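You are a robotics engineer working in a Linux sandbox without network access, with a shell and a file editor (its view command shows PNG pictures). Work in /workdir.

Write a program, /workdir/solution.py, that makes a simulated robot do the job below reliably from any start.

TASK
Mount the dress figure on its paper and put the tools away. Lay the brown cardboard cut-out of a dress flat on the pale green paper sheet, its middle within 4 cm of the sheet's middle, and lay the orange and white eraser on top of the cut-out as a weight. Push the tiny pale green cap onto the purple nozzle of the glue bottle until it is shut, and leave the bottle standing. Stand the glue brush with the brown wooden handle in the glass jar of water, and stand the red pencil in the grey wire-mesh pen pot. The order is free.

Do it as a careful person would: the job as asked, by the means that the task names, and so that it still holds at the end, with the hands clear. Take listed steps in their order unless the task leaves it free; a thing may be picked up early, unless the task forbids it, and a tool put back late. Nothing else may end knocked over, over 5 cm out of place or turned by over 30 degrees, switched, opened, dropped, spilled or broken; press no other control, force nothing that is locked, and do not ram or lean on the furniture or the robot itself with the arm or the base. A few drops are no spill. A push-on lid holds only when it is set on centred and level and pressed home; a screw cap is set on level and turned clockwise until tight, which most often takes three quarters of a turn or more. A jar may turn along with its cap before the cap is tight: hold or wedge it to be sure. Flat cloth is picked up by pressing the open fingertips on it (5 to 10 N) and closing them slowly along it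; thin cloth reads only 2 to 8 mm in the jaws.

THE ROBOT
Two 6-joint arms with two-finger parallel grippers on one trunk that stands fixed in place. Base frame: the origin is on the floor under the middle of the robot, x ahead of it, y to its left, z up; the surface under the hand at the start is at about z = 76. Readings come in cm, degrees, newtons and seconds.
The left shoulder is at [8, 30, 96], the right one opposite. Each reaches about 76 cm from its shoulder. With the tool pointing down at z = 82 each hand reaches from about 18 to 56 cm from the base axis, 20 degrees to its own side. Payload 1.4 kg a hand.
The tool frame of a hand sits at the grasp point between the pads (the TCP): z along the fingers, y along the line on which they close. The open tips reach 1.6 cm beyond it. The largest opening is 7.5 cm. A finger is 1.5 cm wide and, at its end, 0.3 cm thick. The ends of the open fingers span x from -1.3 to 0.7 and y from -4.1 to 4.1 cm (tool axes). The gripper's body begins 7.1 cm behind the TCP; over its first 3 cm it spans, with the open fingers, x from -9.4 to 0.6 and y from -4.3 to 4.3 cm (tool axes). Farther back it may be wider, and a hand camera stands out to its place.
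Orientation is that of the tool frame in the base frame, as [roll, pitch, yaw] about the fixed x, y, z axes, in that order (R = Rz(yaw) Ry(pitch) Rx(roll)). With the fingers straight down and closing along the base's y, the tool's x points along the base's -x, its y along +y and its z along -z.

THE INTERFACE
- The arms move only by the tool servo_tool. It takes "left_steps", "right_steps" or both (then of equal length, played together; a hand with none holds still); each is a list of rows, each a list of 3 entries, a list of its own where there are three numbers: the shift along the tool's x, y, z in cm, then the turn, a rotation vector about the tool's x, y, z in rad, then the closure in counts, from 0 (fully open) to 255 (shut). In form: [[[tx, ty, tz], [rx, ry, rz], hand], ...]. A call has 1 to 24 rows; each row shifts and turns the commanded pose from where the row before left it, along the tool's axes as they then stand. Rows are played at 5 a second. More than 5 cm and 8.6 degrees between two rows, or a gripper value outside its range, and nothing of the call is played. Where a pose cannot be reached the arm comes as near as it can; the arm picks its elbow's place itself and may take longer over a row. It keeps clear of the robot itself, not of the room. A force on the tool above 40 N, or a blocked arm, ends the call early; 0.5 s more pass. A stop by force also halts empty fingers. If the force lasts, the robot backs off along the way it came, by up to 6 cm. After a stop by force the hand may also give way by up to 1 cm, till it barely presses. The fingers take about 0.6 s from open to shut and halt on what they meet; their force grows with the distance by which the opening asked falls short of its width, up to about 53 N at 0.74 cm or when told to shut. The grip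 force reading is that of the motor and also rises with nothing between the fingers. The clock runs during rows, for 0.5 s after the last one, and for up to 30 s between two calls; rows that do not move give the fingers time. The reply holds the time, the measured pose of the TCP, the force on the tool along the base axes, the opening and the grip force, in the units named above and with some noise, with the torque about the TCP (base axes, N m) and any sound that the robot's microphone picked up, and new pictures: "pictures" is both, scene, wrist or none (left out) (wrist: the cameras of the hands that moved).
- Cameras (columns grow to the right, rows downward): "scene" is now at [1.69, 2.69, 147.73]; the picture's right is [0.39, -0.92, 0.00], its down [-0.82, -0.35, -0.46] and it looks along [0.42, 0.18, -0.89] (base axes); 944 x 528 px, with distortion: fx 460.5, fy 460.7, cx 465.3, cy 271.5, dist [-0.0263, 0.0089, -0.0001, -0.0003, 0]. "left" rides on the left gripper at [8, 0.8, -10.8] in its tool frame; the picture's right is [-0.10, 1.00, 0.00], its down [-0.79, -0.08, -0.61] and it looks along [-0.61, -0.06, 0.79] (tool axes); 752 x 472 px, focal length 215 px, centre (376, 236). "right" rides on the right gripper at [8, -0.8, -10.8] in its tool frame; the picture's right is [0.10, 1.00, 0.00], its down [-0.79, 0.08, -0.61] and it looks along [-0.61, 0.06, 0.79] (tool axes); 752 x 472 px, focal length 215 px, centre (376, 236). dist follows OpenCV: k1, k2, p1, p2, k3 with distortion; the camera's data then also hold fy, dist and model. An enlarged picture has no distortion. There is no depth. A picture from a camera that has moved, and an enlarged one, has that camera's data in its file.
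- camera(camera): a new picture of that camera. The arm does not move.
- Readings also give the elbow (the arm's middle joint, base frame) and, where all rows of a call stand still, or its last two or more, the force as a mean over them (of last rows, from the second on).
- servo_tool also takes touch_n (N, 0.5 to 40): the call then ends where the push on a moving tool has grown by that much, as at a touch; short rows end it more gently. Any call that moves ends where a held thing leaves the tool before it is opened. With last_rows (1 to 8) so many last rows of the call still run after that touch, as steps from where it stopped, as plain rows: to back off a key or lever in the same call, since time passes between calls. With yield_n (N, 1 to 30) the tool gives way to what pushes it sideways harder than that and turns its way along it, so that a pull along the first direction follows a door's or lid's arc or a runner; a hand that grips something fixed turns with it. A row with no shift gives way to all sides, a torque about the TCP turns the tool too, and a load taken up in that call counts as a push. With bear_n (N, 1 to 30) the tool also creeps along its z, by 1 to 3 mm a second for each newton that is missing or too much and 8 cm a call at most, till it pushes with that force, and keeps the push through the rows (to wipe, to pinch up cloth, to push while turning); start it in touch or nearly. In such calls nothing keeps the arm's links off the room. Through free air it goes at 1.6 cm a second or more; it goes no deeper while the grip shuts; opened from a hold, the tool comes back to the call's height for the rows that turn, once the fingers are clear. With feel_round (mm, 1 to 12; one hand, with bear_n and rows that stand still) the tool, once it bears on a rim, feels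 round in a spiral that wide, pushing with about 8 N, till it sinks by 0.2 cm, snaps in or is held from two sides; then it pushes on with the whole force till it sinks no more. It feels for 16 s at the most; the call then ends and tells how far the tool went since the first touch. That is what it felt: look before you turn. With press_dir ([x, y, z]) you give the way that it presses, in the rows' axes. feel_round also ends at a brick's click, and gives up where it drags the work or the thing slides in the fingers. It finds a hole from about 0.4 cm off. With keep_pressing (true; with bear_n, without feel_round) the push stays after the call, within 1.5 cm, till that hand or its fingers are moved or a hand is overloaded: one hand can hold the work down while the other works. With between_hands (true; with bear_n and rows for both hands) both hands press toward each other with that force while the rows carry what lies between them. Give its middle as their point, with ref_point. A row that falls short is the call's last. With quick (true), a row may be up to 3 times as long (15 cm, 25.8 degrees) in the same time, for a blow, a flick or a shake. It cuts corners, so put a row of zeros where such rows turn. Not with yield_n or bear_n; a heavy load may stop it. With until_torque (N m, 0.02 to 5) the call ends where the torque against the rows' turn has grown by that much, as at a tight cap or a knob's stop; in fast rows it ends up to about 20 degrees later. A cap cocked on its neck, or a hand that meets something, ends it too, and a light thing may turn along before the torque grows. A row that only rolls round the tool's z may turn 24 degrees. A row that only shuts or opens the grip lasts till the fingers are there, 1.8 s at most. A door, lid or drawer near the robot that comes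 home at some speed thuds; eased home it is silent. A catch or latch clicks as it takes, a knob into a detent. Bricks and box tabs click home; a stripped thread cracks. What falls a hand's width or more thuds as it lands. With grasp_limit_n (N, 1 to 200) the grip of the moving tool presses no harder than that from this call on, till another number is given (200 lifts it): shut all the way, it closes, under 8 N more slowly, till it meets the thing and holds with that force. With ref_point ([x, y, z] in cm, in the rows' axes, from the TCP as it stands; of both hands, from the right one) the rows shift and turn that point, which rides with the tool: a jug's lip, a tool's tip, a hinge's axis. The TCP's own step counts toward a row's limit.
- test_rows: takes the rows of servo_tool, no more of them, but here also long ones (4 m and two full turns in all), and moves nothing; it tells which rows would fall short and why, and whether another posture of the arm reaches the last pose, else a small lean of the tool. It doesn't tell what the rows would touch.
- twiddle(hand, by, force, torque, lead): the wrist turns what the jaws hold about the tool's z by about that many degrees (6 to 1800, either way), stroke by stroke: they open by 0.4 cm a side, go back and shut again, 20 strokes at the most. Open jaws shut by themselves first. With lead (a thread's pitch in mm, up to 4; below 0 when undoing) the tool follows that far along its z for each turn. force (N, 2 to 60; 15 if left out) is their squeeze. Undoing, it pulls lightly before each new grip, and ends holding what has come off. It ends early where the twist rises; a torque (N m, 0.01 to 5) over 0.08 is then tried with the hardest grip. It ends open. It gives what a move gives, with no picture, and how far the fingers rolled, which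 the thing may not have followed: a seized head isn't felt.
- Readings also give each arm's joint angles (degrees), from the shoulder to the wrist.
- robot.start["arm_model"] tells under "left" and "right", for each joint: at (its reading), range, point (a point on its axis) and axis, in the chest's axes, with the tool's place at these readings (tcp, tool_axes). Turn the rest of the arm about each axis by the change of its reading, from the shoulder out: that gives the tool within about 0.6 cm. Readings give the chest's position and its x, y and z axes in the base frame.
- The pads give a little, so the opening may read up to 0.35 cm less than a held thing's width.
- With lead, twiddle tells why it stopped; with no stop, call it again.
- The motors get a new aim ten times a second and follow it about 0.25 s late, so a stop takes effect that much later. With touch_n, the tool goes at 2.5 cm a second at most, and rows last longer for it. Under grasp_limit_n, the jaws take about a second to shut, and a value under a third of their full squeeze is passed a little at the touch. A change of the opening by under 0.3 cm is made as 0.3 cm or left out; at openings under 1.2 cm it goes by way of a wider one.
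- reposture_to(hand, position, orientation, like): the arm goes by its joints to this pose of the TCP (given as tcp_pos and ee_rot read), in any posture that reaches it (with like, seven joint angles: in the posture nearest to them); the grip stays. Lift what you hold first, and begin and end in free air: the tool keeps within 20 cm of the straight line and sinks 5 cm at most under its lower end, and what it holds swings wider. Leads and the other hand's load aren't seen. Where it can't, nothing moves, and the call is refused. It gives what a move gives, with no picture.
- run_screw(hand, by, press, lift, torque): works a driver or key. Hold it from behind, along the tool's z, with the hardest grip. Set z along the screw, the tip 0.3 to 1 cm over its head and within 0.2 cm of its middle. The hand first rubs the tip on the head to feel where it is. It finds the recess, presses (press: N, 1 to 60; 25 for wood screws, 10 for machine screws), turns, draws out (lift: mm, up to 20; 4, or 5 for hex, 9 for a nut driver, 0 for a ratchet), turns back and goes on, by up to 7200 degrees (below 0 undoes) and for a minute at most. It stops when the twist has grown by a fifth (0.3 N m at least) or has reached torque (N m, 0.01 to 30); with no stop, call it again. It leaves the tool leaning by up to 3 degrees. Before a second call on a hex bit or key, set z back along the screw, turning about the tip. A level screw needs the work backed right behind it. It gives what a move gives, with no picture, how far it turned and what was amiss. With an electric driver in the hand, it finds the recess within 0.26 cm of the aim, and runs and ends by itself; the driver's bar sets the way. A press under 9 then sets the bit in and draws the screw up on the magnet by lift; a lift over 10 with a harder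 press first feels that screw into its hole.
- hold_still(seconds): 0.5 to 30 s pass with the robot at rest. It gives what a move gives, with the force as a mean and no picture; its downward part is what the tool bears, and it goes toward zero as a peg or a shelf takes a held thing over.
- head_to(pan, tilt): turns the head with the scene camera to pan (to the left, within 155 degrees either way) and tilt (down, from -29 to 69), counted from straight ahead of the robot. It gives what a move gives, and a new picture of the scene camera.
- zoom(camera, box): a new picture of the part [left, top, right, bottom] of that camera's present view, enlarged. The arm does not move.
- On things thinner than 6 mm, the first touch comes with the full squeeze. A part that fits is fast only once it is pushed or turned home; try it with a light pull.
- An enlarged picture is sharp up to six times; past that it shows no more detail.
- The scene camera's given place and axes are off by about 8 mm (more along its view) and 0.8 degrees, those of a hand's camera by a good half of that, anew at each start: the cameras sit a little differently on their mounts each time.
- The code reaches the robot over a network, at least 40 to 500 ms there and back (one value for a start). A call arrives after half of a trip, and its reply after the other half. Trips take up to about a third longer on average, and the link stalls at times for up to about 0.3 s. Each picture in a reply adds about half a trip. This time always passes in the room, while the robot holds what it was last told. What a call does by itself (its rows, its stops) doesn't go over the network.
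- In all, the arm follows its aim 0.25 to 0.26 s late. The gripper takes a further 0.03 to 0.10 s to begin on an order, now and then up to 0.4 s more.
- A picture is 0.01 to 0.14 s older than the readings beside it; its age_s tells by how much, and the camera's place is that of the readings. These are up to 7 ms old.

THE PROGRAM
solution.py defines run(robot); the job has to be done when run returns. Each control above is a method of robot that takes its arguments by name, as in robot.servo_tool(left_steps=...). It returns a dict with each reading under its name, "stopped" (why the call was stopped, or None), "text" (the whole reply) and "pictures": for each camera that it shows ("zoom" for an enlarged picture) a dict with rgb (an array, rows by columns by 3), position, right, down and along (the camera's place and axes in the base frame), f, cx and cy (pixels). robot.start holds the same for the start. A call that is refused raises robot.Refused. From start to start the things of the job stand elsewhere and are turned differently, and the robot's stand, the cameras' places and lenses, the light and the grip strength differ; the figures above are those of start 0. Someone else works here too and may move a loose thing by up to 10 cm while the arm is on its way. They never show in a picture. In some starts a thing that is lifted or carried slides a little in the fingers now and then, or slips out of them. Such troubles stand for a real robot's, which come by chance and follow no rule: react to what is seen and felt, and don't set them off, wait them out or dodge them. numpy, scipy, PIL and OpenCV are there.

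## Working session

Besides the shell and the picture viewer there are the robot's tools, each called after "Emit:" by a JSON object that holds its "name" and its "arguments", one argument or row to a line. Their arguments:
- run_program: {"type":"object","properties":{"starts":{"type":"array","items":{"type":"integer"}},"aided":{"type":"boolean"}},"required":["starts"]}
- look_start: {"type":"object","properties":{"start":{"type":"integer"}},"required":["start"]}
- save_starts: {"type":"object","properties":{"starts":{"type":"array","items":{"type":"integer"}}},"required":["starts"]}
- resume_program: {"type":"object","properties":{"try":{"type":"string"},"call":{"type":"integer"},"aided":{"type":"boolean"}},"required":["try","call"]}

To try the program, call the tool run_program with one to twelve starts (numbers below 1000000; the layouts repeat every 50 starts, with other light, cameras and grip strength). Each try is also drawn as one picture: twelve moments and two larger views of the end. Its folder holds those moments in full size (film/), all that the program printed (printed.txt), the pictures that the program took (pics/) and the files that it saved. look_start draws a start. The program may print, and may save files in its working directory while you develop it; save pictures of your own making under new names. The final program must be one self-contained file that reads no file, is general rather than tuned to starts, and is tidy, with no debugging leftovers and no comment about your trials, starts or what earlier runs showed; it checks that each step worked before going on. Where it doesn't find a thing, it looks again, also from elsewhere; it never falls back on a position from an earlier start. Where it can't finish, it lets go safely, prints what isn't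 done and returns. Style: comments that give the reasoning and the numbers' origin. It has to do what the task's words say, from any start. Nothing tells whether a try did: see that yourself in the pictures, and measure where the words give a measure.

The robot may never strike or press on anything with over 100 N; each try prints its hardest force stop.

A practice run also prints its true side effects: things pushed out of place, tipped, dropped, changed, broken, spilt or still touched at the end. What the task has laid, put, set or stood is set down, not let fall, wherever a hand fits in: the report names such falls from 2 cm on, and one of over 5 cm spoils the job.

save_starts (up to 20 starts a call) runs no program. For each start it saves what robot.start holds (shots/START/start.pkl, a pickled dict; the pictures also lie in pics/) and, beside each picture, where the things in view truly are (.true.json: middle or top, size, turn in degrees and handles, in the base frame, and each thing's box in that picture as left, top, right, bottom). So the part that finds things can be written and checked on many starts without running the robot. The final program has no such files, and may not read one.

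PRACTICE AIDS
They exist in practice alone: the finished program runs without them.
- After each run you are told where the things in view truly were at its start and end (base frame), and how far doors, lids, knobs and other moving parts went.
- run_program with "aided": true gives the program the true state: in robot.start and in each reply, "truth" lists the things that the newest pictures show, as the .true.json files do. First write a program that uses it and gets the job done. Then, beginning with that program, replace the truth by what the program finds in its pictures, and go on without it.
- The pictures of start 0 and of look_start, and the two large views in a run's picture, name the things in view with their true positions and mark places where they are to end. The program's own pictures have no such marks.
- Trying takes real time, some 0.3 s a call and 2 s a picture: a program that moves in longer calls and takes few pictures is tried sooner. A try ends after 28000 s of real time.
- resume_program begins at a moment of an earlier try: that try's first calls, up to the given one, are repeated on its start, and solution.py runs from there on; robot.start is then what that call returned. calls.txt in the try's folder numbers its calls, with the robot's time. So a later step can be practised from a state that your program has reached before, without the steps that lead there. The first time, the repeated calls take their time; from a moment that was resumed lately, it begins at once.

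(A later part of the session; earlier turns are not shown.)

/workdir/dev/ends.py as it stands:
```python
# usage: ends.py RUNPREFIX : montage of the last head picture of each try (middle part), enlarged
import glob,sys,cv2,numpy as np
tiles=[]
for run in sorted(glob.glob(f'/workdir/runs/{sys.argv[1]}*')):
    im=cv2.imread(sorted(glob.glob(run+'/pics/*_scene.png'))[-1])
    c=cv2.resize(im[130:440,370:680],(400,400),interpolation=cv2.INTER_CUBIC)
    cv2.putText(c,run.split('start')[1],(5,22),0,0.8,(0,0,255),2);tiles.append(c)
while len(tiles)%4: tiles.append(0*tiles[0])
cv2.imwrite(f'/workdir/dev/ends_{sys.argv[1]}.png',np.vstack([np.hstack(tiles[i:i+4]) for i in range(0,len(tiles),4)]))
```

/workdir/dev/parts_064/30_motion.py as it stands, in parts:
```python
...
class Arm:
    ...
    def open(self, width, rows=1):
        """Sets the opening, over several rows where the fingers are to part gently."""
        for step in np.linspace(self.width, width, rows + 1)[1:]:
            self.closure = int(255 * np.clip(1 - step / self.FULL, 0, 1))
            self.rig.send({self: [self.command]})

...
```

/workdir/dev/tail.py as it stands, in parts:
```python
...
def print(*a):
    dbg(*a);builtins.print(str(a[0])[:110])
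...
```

```bash
cd /workdir; python3 dev/ends.py 064; python3 - <<'E'
import cv2,numpy as np,glob
im=cv2.imread('/workdir/dev/ends_064.png');cv2.imwrite('/workdir/dev/ends_064.png',cv2.resize(im,None,fx=.8,fy=.8,interpolation=cv2.INTER_AREA))
E
for s in 559 562 566; do echo $s; grep -n "reposture" runs/064_start$s/calls.txt | awk '{printf "%s@%s ", $1,$2}'; echo; ls runs/064_start$s/pics | grep png | sed 's/.png//' | tail -n +14 | tr '\n' ' '; echo; done
```

```text
559
20:20@44.2 21:21@45.4 34:34@74.9 37:37@83.7 
025_scene 034_right 051_scene 055_left 056_right 059_left 060_right 064_left 065_right 067_left 068_right 071_left 072_right 078_right 088_scene 091_scene 098_scene 101_right 102_zoom 110_right 113_scene 121_scene 125_left 126_zoom 137_left 138_zoom 144_left 145_zoom 154_scene 157_left 166_left 167_zoom 168_scene 176_scene 177_left 178_zoom 184_scene 188_left 197_left 198_zoom 199_scene 208_scene 209_left 210_zoom 216_scene 
562
20:20@39.9 21:21@40.8 58:58@114.1 61:61@123.2 
023_scene 032_right 041_scene 044_scene 052_scene 057_right 058_zoom 078_scene 082_left 083_right 085_left 086_right 090_left 091_right 094_left 095_right 097_left 098_right 105_right 106_zoom 114_right 118_scene 125_scene 129_left 130_zoom 139_left 140_zoom 144_left 145_zoom 156_scene 159_left 172_left 173_zoom 174_scene 181_scene 182_left 183_zoom 189_scene 193_left 203_left 204_zoom 205_scene 213_scene 214_left 215_zoom 221_scene 
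566
20:20@36.6 21:21@37.3 55:55@103.1 57:57@108.8 196:196@360.6 197:197@361.3 
023_scene 031_right 042_scene 045_scene 053_scene 057_right 058_zoom 074_scene 078_left 079_right 081_left 082_right 086_left 087_right 090_left 091_right 093_left 094_right 099_right 100_zoom 108_right 112_scene 119_scene 123_right 124_zoom 134_right 135_zoom 140_right 141_zoom 151_scene 154_left 163_left 164_zoom 165_scene 176_scene 177_left 178_zoom 184_scene 187_left 213_scene 216_left 231_scene 234_left 235_right 237_left 238_right 241_left 242_right 245_left 246_right 248_left 249_right 253_left 262_left 263_zoom 264_scene 271_scene 272_left 273_zoom 279_scene 
```

View /workdir/dev/ends_064.png

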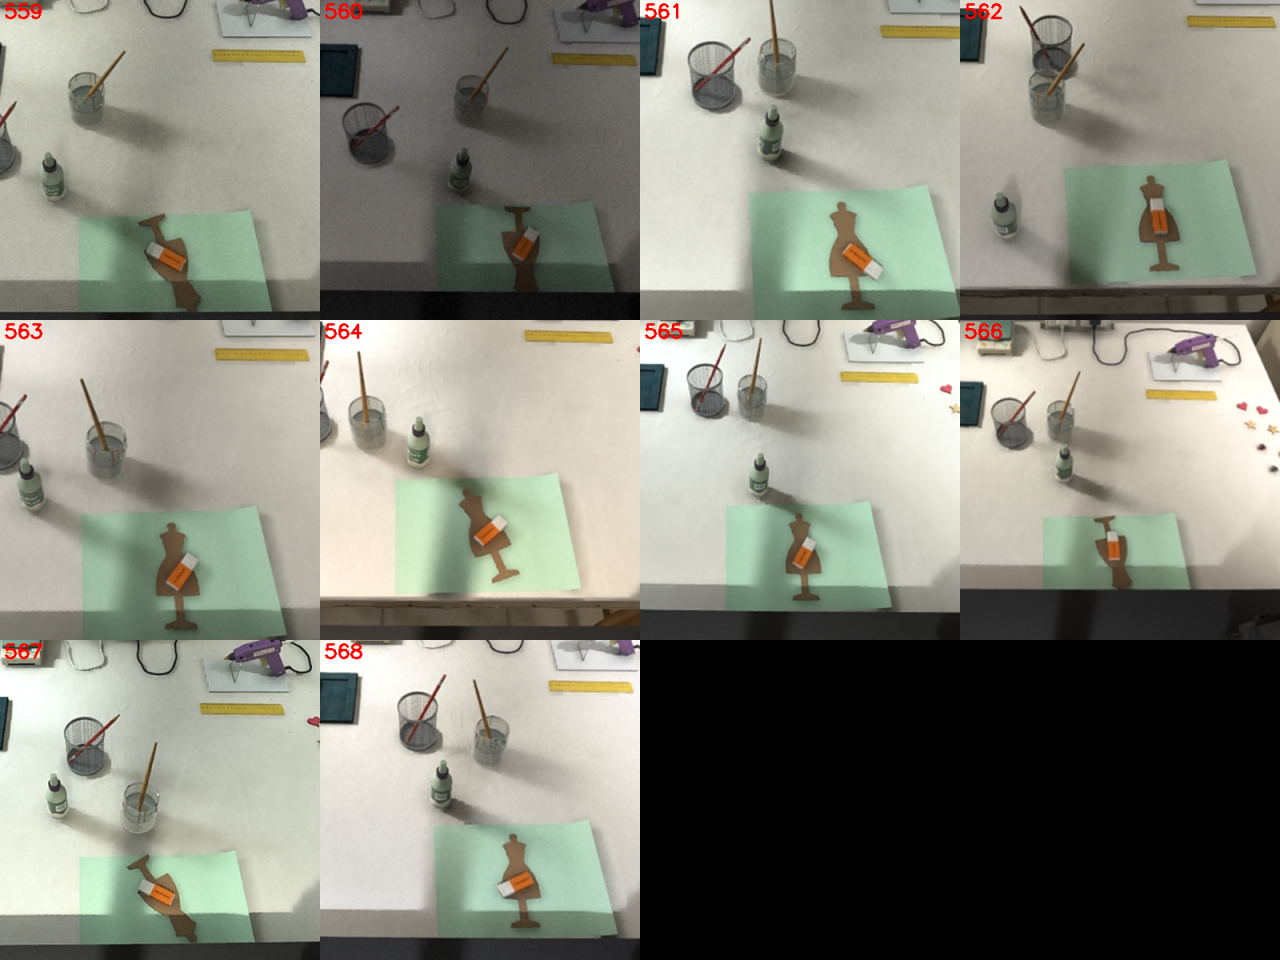

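```bash
cd /workdir; ls; ls dev dev/parts; wc -l solution.py
```

```text
dev
pics
runs
shots
solution.py
start0
dev:
build.sh
calls.py
cap_hook.py
capfit.py
capset
capset.py
capstat.py
col.py
covered.png
covered.py
covered2.png
e1.py
e2.py
e3.py
e4.py
e5.py
e6.py
e7.py
ed.py
ends.py
ends_038.png
ends_039.png
ends_051.png
ends_052.png
ends_053.png
ends_060.png
ends_061.png
ends_064.png
errs.py
events.py
exp_repick.txt
falls.py
final_038.py
final_051.py
final_060.py
final_064.py
fit0.py
full.py
grasps.py
ident.py
judge.py
kin0.py
lag.py
lagc.py
lay.py
loc0.py
m500.png
m551.png
mem.py
misset
misset.py
mont.py
old_calib.py
paper.py
parts
parts_018
parts_019
parts_022
parts_025
parts_029
parts_031
parts_033
parts_034
parts_036
parts_038
parts_051
parts_060
parts_064
pop_hook.py
rec.py
repick_hook.txt
replay.py
rerun.py
shape.py
slips.py
stat.py
t0.py
t1.py
t_false.py
t_kin.py
t_lie.py
t_mis.py
t_plan.py
t_print.py
t_rel.py
t_see.py
t_slid.py
t_slid2.py
tail.py
top.py
topmap.py
track.py
x_hook.py
x_show.py
x_topple.py

dev/parts:
10_kin.py
20_calib.py
25_see.py
28_body.py
30_motion.py
35_plan.py
40_scout.py
50_job.py
1981 solution.py
```

```bash
cd /workdir; grep -n "class StandIn" -A260 solution.py
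```

```text
1366:class StandIn(Step):
1367-    """Stands a stick in a vessel, its +x end down (the brush's bristles)."""
1368-
1369-    def __init__(self, thing, target, things):
1370-        super().__init__(thing, target, things)
1371-        self.text = f"stand the {thing.name} in the {target.name}"
1372-        self.depth = target.shape.bulk[0][1]
1373-
1374-    @property
1375-    def rise(self):
1376-        return self.depth + 2.0
1377-
1378-    def places(self):
1379-        """The lower end just above the bottom; a lean keeps the shaft and that end equally far from the wall."""
1380-        flips = np.arange(0, 6, self.thing.shape.symmetry)
1381-        yaw, lean, side, flip = grid(YAWS, rad([-18, 0, 10, 18]), rad([-15, 0, 15]), flips)
1382-        down = turn(2, yaw) @ turn(0, side) @ turn(1, np.pi / 2 - lean)
1383-        axis = down[..., 0]
1384-        foot = self.target.p + 1.0 * UP - axis * [1, 1, 0] / axis[:, 2:] * (self.depth - 1) / 2
1385-        cost = (np.arccos(-axis[:, 2]) / rad(15) - 1) ** 2      # at a slant of 15 degrees it hardly topples on release
1386-        return Poses(foot - self.thing.shape.bulk[0][1] * axis, down @ turn(2, flip), cost)
1387-
1388-    def drawbacks(self, space, tools, hold):
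1389-        """Above the vessel the head should see the stick, to tell if it has pivoted."""
1390-        return 2 * space.obscurity(space.chain.solve(tools.p + self.rise * UP, tools.R), hold)
1391-
1392-    def set_down(self, arm, tool):
1393-        """Goes in slowly, and no further if the end meets the rim: the soft arm then lags behind."""
1394-        arm.slide(tool.p + (self.depth - 2.5) * UP, tool.R, 0.15)
1395-        return arm.pose[0][2] < tool.p[2] + self.depth - 1.8 and super().set_down(arm, tool)
1396-
1397-    def leave(self, arm, tool):
1398-        """Draws back along the fingers, as the stick may come to lean on one of them."""
1399-        arm.open(self.grip.opening, 2)
1400-        arm.slide(arm.pose[0] + UP - 4 * tool.R[:, 2], tool.R)
1401-
1402-    def met(self):
1403-        return abs(self.thing.R[2, 0]) > 0.7 and norm((self.thing.p - self.target.p)[:2]) < 5
1404-
1405-
1406-class SetAside(Step):
1407-    """Puts a step's thing on bare table, best where and how that step is easy with a new hold."""
1408-
1409-    def __init__(self, step, arms, room):
1410-        super().__init__(step.thing, None, step.others)
1411-        arms = arms if step.target and step.target.p is not None else []
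1412-        shape, holds = step.thing.shape, step.holds()
1413-        x, y, yaw = grid(np.arange(26, 55, 4), np.arange(-40, 41, 4), YAWS[::3])
1414-        p = np.column_stack([x, y, np.full(len(x), TABLE + shape.level)])
1415-        width = np.min([room(p + s * shape.reach * heading(yaw)) for s in np.linspace(-1, 1, 5)], 0)
1416-        spots = Poses(p, turn(2, yaw) @ shape.rest)[width >= min(4.0, np.sort(width)[-50])]
1417-        onward = np.full(len(spots.p), 20.0)
1418-        for arm in arms:
1419-            later = np.array([step.release(arm, holds[k]).cost for k in range(len(holds.p))])
1420-            for k in np.argsort(later + holds.cost)[:4]:
1421-                cost = best_pose(Space(arm, self.others, self.grip.opening), tool_at(spots, holds[k]), HOVER)
1422-                onward = np.minimum(onward, cost + later[k])
1423-        spots.cost = onward
1424-        self.spots = spots[np.argsort(onward)[:400]]
1425-
1426-    def places(self):
1427-        return self.spots
1428-
1429-
1430-class ShowFace(SetAside):
1431-    """Sets aside an eraser that stands on its edge, with a broad face toward the head."""
1432-
1433-    def __init__(self, step, arms, room):
1434-        super().__init__(step, arms, room)
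1435-        self.spots.cost += 8 * (1 - np.abs(np.sum(unit(arms[0].rig.eye - self.spots.p) * self.spots.R[..., 1], -1)))
1436-
1437-
1438-class LayFlat(SetAside):
1439-    """Takes an eraser on its edge by the top 0.8 cm, and lets it go leaning so that a given side comes up."""
1440-
1441-    grip = Grip(5.0, (0.7, ON_EDGE), 15, [(0, 0)], 1.7, 1.3, 14, tilts=(-10, 0, 10))
1442-
1443-    def __init__(self, step, arms, room, side):
1444-        """The lean is well beyond the 29 degrees at which it would balance; its lower edge is on the table."""
1445-        super().__init__(step, arms, room)
1446-        lean = turn(0, rad(48) * np.sign(side @ step.thing.R[:, 1]))
1447-        self.spots = Poses(self.spots.p + 0.25 * UP, self.spots.R @ lean, self.spots.cost)
1448-
1449-    def leave(self, arm, tool):
1450-        """Draws back along the fingers first, as rising would stand it up again."""
1451-        self.thing.p = None
1452-        arm.open(3.6, 3)
1453-        arm.slide(arm.pose[0] - 3 * tool.R[:, 2], tool.R, 0.2)
1454-        arm.slide(arm.pose[0] + 3 * UP, tool.R)
1455-
1456-
1457-def tips_at(point, R, cost=0.0):
1458-    """Poses of the shut tool that put the lowest corner of its tips at a point."""
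1459-    corner = -np.tanh(10 * R[..., 2, :]) * [0.68, 0.3, 0] + 1.6 * UP
1460-    return Poses(point - apply(R, corner), R, cost)
1461-
1462-
1463-def strokes(space, starts, stride):
1464-    """Leads the tips on from each start (point, attitude, cost) by equal strides, turning the hand as it needs.
1465-
1466-    After each stride it yields the cheapest path so far, with its mean cost.
1467-    """
1468-    (points, R, fixed), each = starts, np.arange(len(starts[0]))
1469-    turns = rad(6) * np.vstack([np.zeros(3), np.eye(3), -np.eye(3), np.transpose(grid(*[[-1, 1]] * 3))])
1470-    path = [tips_at(points, R, best_pose(space, tips_at(points, R), HOVER))]
1471-    while np.isfinite(path[-1].cost).any():
1472-        options = tips_at(points + len(path) * stride, rot(turns)[:, None] @ path[-1].R, 2 * norm(turns)[:, None])
1473-        options.cost = best_pose(space, options, HOVER)
1474-        path.append(options[options.cost.argmin(0), each])
1475-        costs = fixed + 2 * np.mean([poses.cost for poses in path], 0)
1476-        k = costs.argmin()
1477-        yield Poses([poses.p[k] for poses in path], [poses.R[k] for poses in path], costs[k])
1478-
1479-
1480-def plan_rake(step, arms, room):
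1481-    """The best way to rake a flat thing along with the shut fingertips: (cost, arm, holds along the way).
1482-
1483-    The tips may lean out over it from any side, so they reach farther than a pinch, which must lie across it.
1484-    They go down 1.2 cm behind it or, where they cannot, on its edge, and then have to trust to friction.
1485-    """
1486-    thing, best = step.thing, (np.inf, None, None)
1487-    width, body = thing.shape.edges[0].points[:, 1].max(), load_spheres(thing.shape, thing.pose)
1488-    for skew, arm, side in itertools.product(rad([0, -17, 17, -34, 34, -50, 50]), arms, rad([90, -90])):
1489-        way, out = thing.R @ heading(side + skew), thing.p - arm.chain.base
1490-        yaw, tilt, spin, behind = grid(np.arctan2(out[1], out[0]) + rad(np.arange(-50, 51, 10)),
1491-                                       rad([20, 35, 45, 50, 55, 59, 63]), rad(np.arange(-120, 121, 20)), [0.3, 1.2])
1492-        points = thing.p * [1, 1, 0] + TABLE * UP - np.outer(width + behind, way) / np.cos(skew)
1493-        R = turn(2, yaw) @ turn(1, -tilt) @ DOWN @ turn(2, spin)
1494-        fixed = (tilt / rad(60)) ** 2 + (skew / rad(45)) ** 2 + 3 * (1.2 - behind)
1495-        space = Space(arm, step.others, 0.0)
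1496-        costs = best_pose(space, tips_at(points, R, fixed), HOVER)
1497-        if costs.min() >= best[0]:
1498-            continue
1499-        k = np.argsort(costs)[:8]
1500-        for path in itertools.islice(strokes(space, (points[k], R[k], fixed[k]), 1.5 * way), 2, 7, 2):
1501-            shift = (1.5 * len(path.p) - 2.7) * way
1502-            # Raked at a skew, the thing goes somewhere between the stroke's way and straight across itself.
1503-            swept = body[:, :3] + np.linspace(0, [shift, thing.R[:, 1] * (thing.R[:, 1] @ shift)], 4)[1:, :, None]
1504-            gaps = [(norm((swept - other.p)[..., :2]) - body[:, 3]).min(-1) - other.shape.reach
1505-                    for other in step.others if other.standing]
1506-            knocks = sum(ramp(gap, 0.5, -2).mean() for gap in gaps)
1507-            # Till a pinch can take it, the thing should at least come nearer.
1508-            onward = min(14 + norm(out + shift) - norm(out), *(step.grasp_costs(other, shift).min() for other in arms))
1509-            cramped = ramp((room(body[:, :3] + shift) - body[:, 3]).min(), 2.5, -0.5)
1510-            cost = path.cost[0] + 8 * knocks + 4 * cramped + onward / 2
1511-            if cost < best[0]:
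1512-                best = cost, arm, held_at(path, thing)
1513-    return best
1514-
1515-
1516-# ---------------------------------------------------------------- keeping track of the things
1517-
1518-def best_fit(shape, views, guesses, last):
1519-    """Fits each guess (p, R, moves) to the three views that show it best.
1520-
1521-    All views vote for the winner; a near tie goes to the one that lies like the `last` attitude.
1522-    Returns its scores, with a loose and with a close outline, and its pose.
1523-    """
1524-    def scores(p, R):
1525-        return np.array([shape.score(view, p, R, shape.step)[0] for view in views])
1526-
1527-    def clearest(p, R):
1528-        return [views[k] for k in np.argsort(-scores(p, R))[:3]]
1529-
1530-    fits = [(*shape.refine(clearest(p, R), p, R, moves, [shape.step]), moves) for p, R, moves in guesses]
1531-    alike = [0 if last is None else abs(R[:, 0] @ last[:, 0]) for _, R, _ in fits]
1532-    p, R, moves = fits[np.argmax([scores(p, R).sum() for p, R, _ in fits] + 0.05 * np.array(alike))]
1533-    clear, loose = clearest(p, R), np.sort(scores(p, R))[-3:].mean()
1534-    p, R = shape.refine(clear, p, R, moves, [shape.step / 2, shape.step / 4])
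1535-    return loose, np.mean([shape.score(view, p, R, shape.step / 2) for view in clear]), p, R
1536-
1537-
1538-def leanings(stick, views):
1539-    """Guesses for a stick in its vessel: one end on the bottom, the shaft within the rim."""
1540-    shape, (_, depth, radius) = stick.shape, stick.vessel.shape.bulk[0]
1541-    inner = radius - 0.8
1542-    yaw, back, side, out = grid(YAWS, np.array([-0.5, 0.1, 0.5, 1]) * inner, [-1.5, 0, 1.5], [0, inner / 2, inner])
1543-    foot = apply(turn(2, yaw), np.column_stack([-back, side, np.full(len(yaw), 0.5)]))
1544-    down = unit(foot - out[:, None] * heading(yaw) - depth * UP)
1545-    across = unit(np.cross(UP, down))
1546-    p, R = stick.vessel.p + foot - shape.bulk[0][1] * down, np.stack([down, across, np.cross(down, across)], -1)
1547-    scores = sum(shape.score(view, p, R, shape.step) for view in views)
1548-    return [(p[k], R[k], np.diag([0.3, 0.3, 0, 0.03, 0.03, 0])[[0, 1, 3, 4]]) for k in np.argsort(-scores)[:3]]
1549-
1550-
1551-class Scout:
1552-    """Looks for the things, and looks again before and after they are handled."""
1553-
1554-    # Postures of the right arm, in degrees; the left one mirrors them. Those of the sweep show
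1555-    # the table from many sides and turn each joint widely, which the calibration needs.
1556-    RAISED, PARKED = rad([0, 24, 78, 76, 0, 0]), rad([-75, 18, 81, 81, 0, 0])
1557-    SWEEP = rad([[35, 5, 100, 62, 40, 30], [-15, 8, 108, 80, -35, 50], [32, -5, 112, 64, 20, -85],
1558-                 [5, 25, 85, 25, -30, -40], [-5, 50, 30, 80, 5, -70]])
1559-    AREA = np.array([40.0, 0.0]), 62.0      # a circle round all that the arms reach
1560-    DIM = 0.55                              # with more obscurity, half of a held stick is hidden
1561-    MOVED = 13.0                            # a loose thing may be moved by 10 cm
1562-
1563-    def __init__(self, rig, things):
1564-        self.rig, self.things = rig, things
1565-        self.scene, self.sweeps = None, 0
1566-
1567-    def posture(self, arm, q):
1568-        return q * ([-1, 1, 1, 1, -1, -1] if arm.side == "left" else 1) + arm.offset
1569-
1570-    def park(self):
1571-        """Swings the empty arms out to their sides, clear of each other and of the head's view."""
1572-        for arm in self.rig.arms:
1573-            q = self.posture(arm, self.PARKED)
1574-            if np.abs(arm.q - q).max() > rad(5):
1575-                arm.travel(Space(arm, self.things, arm.width), q)
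1576-            if not arm.anchored:
1577-                arm.anchor()
1578-
1579-    def sweep(self):
1580-        """Pictures from both hands, taken from farther out each time; it ends with the arms parked."""
1581-        rig, views = self.rig, []
1582-
1583-        def go(q):
1584-            rig.send({arm: arm.commands(self.posture(arm, q), 1.0) for arm in rig.arms}, rest=1)
1585-
1586-        # Later sweeps keep higher, as a stick may stand in its vessel by then.
1587-        outward = rad([-12 * (self.sweeps % 3), -6 * min(self.sweeps, 1), 0, 0, 0, 0])
1588-        self.sweeps += 1
1589-        go(self.RAISED)
1590-        for q in self.SWEEP:
1591-            go(q + outward)
1592-            views += [rig.look(arm) for arm in rig.arms]
1593-        go(self.PARKED)
1594-        return views
1595-
1596-    def peek(self, arm, point):
1597-        """A picture from low down that shows 10 cm in under the robot's plate, round a point."""
1598-        space = Space(arm, self.things, arm.width)
1599-        q = np.random.default_rng(0).uniform(arm.chain.low, arm.chain.high, (200000, 6))
1600-        p, R = arm.chain.pose(q)
1601-        eye = p + apply(R, arm.mount[0])
1602-        sight = apply(inverse(R @ arm.mount[1]), unit(point - eye))
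1603-        under = (PLATE_LEVELS[0] - TABLE) * (eye[:, 0] - EDGE) / np.maximum(eye[:, 2] - PLATE_LEVELS[0], 1)
1604-        good = (under > 10) & (sight[:, 2] > 0.8) & (sight[:, 1] < -0.25)      # the fingers fill the lower half
1605-        q, distance = q[good], norm(point - eye[good])
1606-        cost = np.where(space.gaps(q)[1] > TABLE + 10, distance + 10 * space.strain(q), np.inf)
1607-        if not np.isfinite(cost).any():
1608-            return []
1609-        arm.travel(space, q[cost.argmin()])
1610-        view = self.rig.look(arm)
1611-        self.park()
1612-        return [view]
1613-
1614-    def calibrate(self):
1615-        """Fits arms and cameras to each other, and returns the pictures that it took for that."""
1616-        rig, views = self.rig, []
1617-        for _ in range(3):
1618-            views += self.sweep()
1619-            picture = rig.robot.head_to(pan=0, tilt=58)["pictures"]["scene"]
1620-            scene = rig.view(picture)
1621-            rig.calibration.set_reference(scene, camera_pose(picture))
1622-            if rig.calibration.fit(views) >= 30:        # twice the unknowns of an arm
1623-                self.scene = scene
1624-                return views
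1625-        raise Trouble("the cameras' pictures do not agree")
1626-
```

```bash
cd /workdir; ls runs | tail -15; ls runs/064_start562 runs/064_start562/film runs/064_start562/pics | head -150; cat runs/064_start562/printed.txt
```

```text
061_start556
061_start557
061_start558
062_start551
063_start551
064_start559
064_start560
064_start561
064_start562
064_start563
064_start564
064_start565
064_start566
064_start567
064_start568
runs/064_start562:
calls.txt
film
film.png
pics
printed.txt
solution.py

runs/064_start562/film:
00_0s.png
01_32s.png
02_53s.png
03_80s.png
04_97s.png
05_123s.png
06_156s.png
07_187s.png
08_220s.png
09_272s.png
10_314s.png
11_353s.png

runs/064_start562/pics:
000_left.json
000_left.png
000_right.json
000_right.png
000_scene.json
000_scene.png
003_left.json
003_left.png
004_right.json
004_right.png
007_left.json
007_left.png
008_right.json
008_right.png
012_left.json
012_left.png
013_right.json
013_right.png
015_left.json
015_left.png
016_right.json
016_right.png
019_left.json
019_left.png
020_right.json
020_right.png
023_scene.json
023_scene.png
032_right.json
032_right.png
041_scene.json
041_scene.png
044_scene.json
044_scene.png
052_scene.json
052_scene.png
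057_right.json
057_right.png
058_zoom.json
058_zoom.png
078_scene.json
078_scene.png
082_left.json
082_left.png
083_right.json
083_right.png
085_left.json
085_left.png
086_right.json
086_right.png
090_left.json
090_left.png
091_right.json
091_right.png
094_left.json
094_left.png
095_right.json
095_right.png
097_left.json
097_left.png
098_right.json
098_right.png
105_right.json
105_right.png
106_zoom.json
106_zoom.png
114_right.json
114_right.png
118_scene.json
118_scene.png
125_scene.json
125_scene.png
129_left.json
129_left.png
130_zoom.json
130_zoom.png
139_left.json
139_left.png
140_zoom.json
140_zoom.png
144_left.json
144_left.png
145_zoom.json
145_zoom.png
156_scene.json
156_scene.png
159_left.json
159_left.png
172_left.json
172_left.png
173_zoom.json
173_zoom.png
174_scene.json
174_scene.png
181_scene.json
181_scene.png
182_left.json
182_left.png
183_zoom.json
183_zoom.png
189_scene.json
189_scene.png
193_left.json
193_left.png
203_left.json
203_left.png
204_zoom.json
204_zoom.png
205_scene.json
205_scene.png
213_scene.json
213_scene.png
214_left.json
214_left.png
215_zoom.json
215_zoom.png
221_scene.json
221_scene.png
Looking again: stopped in row 6 (right hand): the held thing left the tool; the commanded pose is now the measured one
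Done: all five steps are checked.
```

```bash
cd /workdir; grep -n "^class Step" -A150 solution.py | head -260; grep -n "^class Grip" -A40 solution.py
```

```text
1148:class Step:
1149-    """Carrying a thing to a place on, or in, its target."""
1150-
1151-    height = 0.05                       # of a flat thing's origin, once it lies on its target
1152-    spare = 0.0                         # where it must not be pressed down, the hand stops this much short
1153-
1154-    def __init__(self, thing, target, things):
1155-        self.thing, self.target = thing, target
1156-        self.others = [other for other in things if other is not thing]
1157-
1158-    @property
1159-    def sheltered(self):
1160-        """Whether a flat thing must go partly under the robot's plate."""
1161-        return self.thing.shape.flat and self.target is not None and self.target.p[0] < EDGE + 5
1162-
1163-    @property
1164-    def rise(self):
1165-        """The thing comes down to its place from this far above."""
1166-        return LOW - self.height if self.sheltered else 4.0
1167-
1168-    @property
1169-    def grip(self):
1170-        return GRIPS[self.thing.shape]
1171-
1172-    def holds(self):
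1173-        shape = self.thing.shape
1174-        return held_at(self.grip.tools, Poses(shape.level * UP, shape.rest))
1175-
1176-    def ready(self):
1177-        return self.thing.p is not None and self.target.p is not None
1178-
1179-    def done(self):
1180-        return self.ready() and self.thing.laid and self.met()
1181-
1182-    def release_space(self, arm, hold):
1183-        load = load_spheres(self.thing.shape, hold) if self.thing.shape.flat else NO_LOAD
1184-        return Space(arm, self.others, self.grip.opening - 1.5, load)
1185-
1186-    def on_sheet(self, tools):
1187-        """For poses of the tool, whether an open fingertip would be over the sheet."""
1188-        sheet = next(thing for thing in self.others if thing.name == "sheet")
1189-        if sheet.p is None:
1190-            return False
1191-        tips = [tools.p + apply(tools.R, [0, side * self.grip.opening / 2, 1.6]) for side in (-1, 1)]
1192-        return np.any(np.all(np.abs((tips - sheet.p) @ sheet.R[:, :2]) < np.add(SHEET, 1), -1), 0)
1193-
1194-    def grasp_costs(self, arm, shift=0.0):
1195-        """What it costs the arm to take each hold, were the thing shifted so far."""
1196-        tools = tool_at(Poses(self.thing.p + shift, self.thing.R), self.holds())
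1197-        tools.cost += 2 * self.on_sheet(tools)
1198-        return best_pose(Space(arm, self.others, self.grip.opening), tools, HOVER)
1199-
1200-    def release(self, arm, hold):
1201-        """The best pose of the tool for setting the thing down; the nearer to straight down the better."""
1202-        tools = tool_at(self.places(), Poses(hold.p, hold.R))
1203-        tools.cost += (1 + tools.R[:, 2, 2]) ** 2
1204-        space = self.release_space(arm, hold)
1205-        tools.cost = best_pose(space, tools, self.rise)
1206-        if np.isfinite(tools.cost).any():
1207-            tools = tools[np.isfinite(tools.cost)]
1208-            tools.cost += self.drawbacks(space, tools, hold)
1209-        return tools[tools.cost.argmin()]
1210-
1211-    def drawbacks(self, space, tools, hold):
1212-        """Further costs of reachable poses for setting down: under the plate there must also be a way in."""
1213-        costs, best = np.full(len(tools.p), np.inf), np.argsort(tools.cost)[:20]
1214-        costs[best] = self.sheltered and np.min([
1215-            best_pose(space, swung(tools[best], self.rise, ahead, yaw), HOVER)
1216-            + best_pose(space, swung(tools[best], self.rise, ahead / 2, yaw / 2), 0)
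1217-            for ahead, yaw in Space.EXITS], 0) / 2
1218-        return costs
1219-
1220-    def plan(self, arms):
1221-        """The cheapest way to do the step with one hold: (cost, arm, hold)."""
1222-        holds, best = self.holds(), (np.inf, None, None)
1223-        for arm in arms:
1224-            costs = self.grasp_costs(arm)
1225-            for k in np.argsort(costs):
1226-                if costs[k] >= best[0] - 0.1:
1227-                    break
1228-                cost = costs[k] + self.release(arm, holds[k]).cost
1229-                if cost < best[0]:
1230-                    best = cost, arm, holds[k]
1231-        return best
1232-
1233-    def set_down(self, arm, tool):
1234-        """Lowers the thing till it is borne, and eases off; tells if it has come down to its place."""
1235-        arm.slide(tool.p + 0.8 * UP, tool.R, 0.3)
1236-        if self.spare:
1237-            arm.slide(tool.p + self.spare * UP, tool.R, 0.1)
1238-            arm.settle(tool.p + self.spare * UP, 0.5, 0.15)
1239-        else:
1240-            arm.touch_down(tool.p, tool.R)
1241-            arm.lift_off()
1242-        return True
1243-
1244-    def leave(self, arm, tool):
1245-        """Parts the fingers just enough, and rises slowly at first, as a tip may still be touching paper."""
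1246-        arm.open(arm.width + (1.4 if self.thing.shape.flat else 2.3), 2)
1247-        arm.slide(arm.pose[0] + 0.6 * UP, tool.R, 0.05)
1248-        arm.slide(arm.pose[0] + max(self.rise - 0.6, 2) * UP, tool.R)
1249-
1250-
1251-class MountFigure(Step):
1252-    text = "lay the cut-out on the sheet"
1253-    spare = 0.35                        # pressing would ruck the paper up; it bulges, and heights are off, by 2 mm
1254-
1255-    def places(self):
1256-        """The sheet's middle, or up to 2.6 cm off it where the arm needs that, or to bare the skirt for the weight.
1257-
1258-        Crosswise where there is room: a sheet curls toward its ends, and may ruck up over a card that lies there.
1259-        """
1260-        yaw, off, way = grid(YAWS, [0, 1.3, 2.6], rad([-45, 0, 45]))
1261-        p = self.target.p + off[:, None] * heading(way) + self.height * UP
1262-        covered = np.maximum(EDGE + 4 - (p[:, 0] - 2.8 * np.cos(yaw)), 0)
1263-        lengthwise = 0 if self.sheltered else (heading(yaw) @ self.target.R[:, 0]) ** 2
1264-        return Poses(p, turn(2, yaw), (off / 2.2) ** 2 + 2.5 * (covered - covered.min() + lengthwise))
1265-
1266-    def met(self):
1267-        """The task allows 4 cm; the rest is left for the error of measuring."""
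1268-        return norm(self.thing.p - self.target.p) < 3.5
1269-
1270-
1271-class WeighDown(Step):
1272-    text = "lay the eraser on the cut-out"
1273-    height, spare = 0.9, 0.12
1274-
1275-    def __init__(self, thing, mounting, things):
1276-        super().__init__(thing, mounting.thing, things)
1277-        self.mounting = mounting
1278-
1279-    def ready(self):
1280-        return super().ready() and self.mounting.done()
1281-
1282-    def places(self):
1283-        """On the skirt, the figure's broadest part, and best along the figure."""
1284-        yaw, x = grid(YAWS, [-0.9, -2.0, -2.8, 0.2])
1285-        p = self.target.p + np.outer(x, self.target.R[:, 0]) + self.height * UP
1286-        return Poses(p, turn(2, yaw) @ self.target.R, 0.7 * np.sin(yaw) ** 2 + 0.5 * np.abs(x + 0.9))
1287-
1288-    def met(self):
1289-        """The eraser's own middle, 1.2 cm to either side of its sleeve's, must be well within the skirt or the stem."""
1290-        x, y, _ = np.transpose((self.thing.at(np.array([[-1.2], [1.2]])) - self.target.p) @ self.target.R)
1291-        return np.all(np.abs(y) < np.interp(x, *np.transpose([(-6, 0)] + DRESS[4:]), 0, 0) - 0.5)
1292-
1293-
1294-class CapBottle(Step):
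1295-    text = "push the cap onto the bottle"
1296-    rise = 3.5
1297-
1298-    def release_space(self, arm, hold):
1091:class Grip:
1092-    """How a thing is pinched off the table.
1093-
1094-    The jaws come down at `opening`, shut with `squeeze` newtons and must then read between `widths`.
1095-    The pads pass through the thing `height` above the table, at one of the `stations` (x along the
1096-    thing, cost), with the tips `lowest` above the table; at 0 they feel for it.
1097-    Tilts are about the line of closing, positive with the camera underneath, and cost 1 at `ease`.
1098-    Rolls lift one finger above the other. Jaws that come down at a skew turn the thing as they shut;
1099-    a tilt then helps to reach a thing that lies across the arm. Angles are in degrees.
1100-    """
1101-
1102-    TILTS = (-20, -10, 0, 10, 20, 30, 40, 48)       # beyond these the hand's body meets the table
1103-
1104-    def __init__(self, opening, widths, squeeze, stations, height, lowest, ease,
1105-                 yaws=(0, 180), tilts=TILTS, rolls=(0,), skews=(0,)):
1106-        self.opening, self.widths, self.squeeze, self.touches = opening, widths, squeeze, lowest == 0
1107-        k, yaw, tilt, roll, skew = grid(range(len(stations)), rad(yaws), rad(tilts), rad(rolls), rad(skews))
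1108-        x, cost = np.array(stations, float)[k.astype(int)].T
1109-        R = turn(2, yaw + skew) @ turn(0, roll) @ turn(1, -tilt) @ DOWN
1110-        # The flat tip, 1.6 cm beyond the TCP, is 1.4 cm wide: a tilt puts its corner lower.
1111-        tip = lowest + 0.68 * np.abs(R[:, 2, 0]) + 1.5 * np.abs(R[:, 2, 1])
1112-        p = np.outer(x, [1, 0, 0]) + height * UP + R[..., 2] * ((tip - height) / R[:, 2, 2] - 1.6)[:, None]
1113-        self.tools = Poses(p, R, cost + (tilt / rad(ease)) ** 2 + (roll / rad(10)) ** 2 + (skew / rad(35)) ** 2)
1114-
1115-
1116-GRIPS = {
1117-    # Across the waist or the stand's stem, and too lightly to buckle the card.
1118-    # Tilted any further, the tips would hold the card's thin edge with their corners only.
1119-    SHAPES["cut-out"]: Grip(5.0, (0.9, 4.2), 16, [(2.95, 0), (-5.8, 0.2)], 0.15, 0, 14, tilts=(-10, 0, 10)),
1120-    # The tips stay above its underside, so that they do not bear on the card when they part.
1121-    SHAPES["eraser"]: Grip(5.6, (0.7, 3.4), 15, [(0, 0)], 0.7, 0.3, 30,
1122-                           rolls=(-10, 0, 10), skews=(-30, -15, 0, 15, 30)),
1123-    # The tips stay above the rim, which goes down to the bottle's collar.
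1124-    SHAPES["cap"]: Grip(3.6, (0.6, 1.7), 30, [(0, 0)], 1.3, 0.8, 12, range(0, 360, 10), (-10, 0, 10, 20, 30)),
1125-    # Leaning over its top, so that the hand is above it once it is upright again.
1126-    SHAPES["fallen cap"]: Grip(3.6, (0.6, 1.7), 30, [(1.4, 0)], 0.62, 0, 90, tilts=(-20, 0, 20, 30, 40, 48)),
1127-    # So far toward an end that the fingers stay above the vessel's rim.
1128-    SHAPES["pencil"]: Grip(3.2, (0.25, 1.3), 40, [(x * s, cost) for x, cost in ((3.5, 0.3), (5, 0), (6.5, 0.5))
1129-                                                  for s in (-1, 1)], 0.4, 0, 60),
1130-    SHAPES["brush"]: Grip(3.2, (0.25, 1.4), 40, [(-3.5, 0.3), (-5, 0), (-6.5, 0.5)], 0.6, 0, 60),
1131-}
```

```bash
cd /workdir; tail -50 runs/064_start562/calls.txt | cut -c1-220; python3 -c "
from PIL import Image
a=Image.open('runs/064_start562/pics/205_scene.png');b=Image.open('runs/064_start562/pics/213_scene.png');c=Image.open('runs/064_start562/pics/221_scene.png');d=Image.open('runs/064_start562/pics/215_zoom.png')
print(a.size,d.size)
W=Image.new('RGB',(1888,1056))
for i,im in enumerate([a,b,c,d]): W.paste(im.resize((944,528)),((i%2)*944,(i//2)*528))
W.save('dev/m562.png')"
```

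```text
141 273.2 s servo_tool
142 273.4 s camera
143 273.7 s zoom
144 274.0 s camera
145 276.8 s servo_tool
146 279.1 s servo_tool
147 280.8 s servo_tool
148 282.2 s servo_tool
149 283.7 s servo_tool
150 285.2 s servo_tool
151 285.4 s camera
152 285.6 s camera
153 285.9 s zoom
154 287.2 s servo_tool
155 288.3 s servo_tool
156 290.6 s servo_tool
157 294.8 s servo_tool
158 298.2 s servo_tool
159 298.4 s camera
160 299.7 s servo_tool
161 303.9 s servo_tool
162 307.8 s servo_tool
163 308.0 s camera
164 309.6 s servo_tool
165 310.9 s servo_tool
166 313.0 s servo_tool
167 314.5 s servo_tool
168 316.9 s servo_tool
169 318.8 s servo_tool
170 323.0 s servo_tool
171 326.7 s servo_tool
172 326.8 s camera
173 327.1 s zoom
174 327.4 s camera
175 330.9 s servo_tool
176 333.2 s servo_tool
177 334.8 s servo_tool
178 336.3 s servo_tool
179 337.9 s servo_tool
180 339.2 s servo_tool
181 340.8 s servo_tool
182 341.0 s camera
183 341.3 s camera
184 341.6 s zoom
185 342.8 s servo_tool
186 343.9 s servo_tool
187 345.8 s servo_tool
188 349.5 s servo_tool
189 352.8 s servo_tool
190 353.0 s camera
(944, 528) (944, 523)
```

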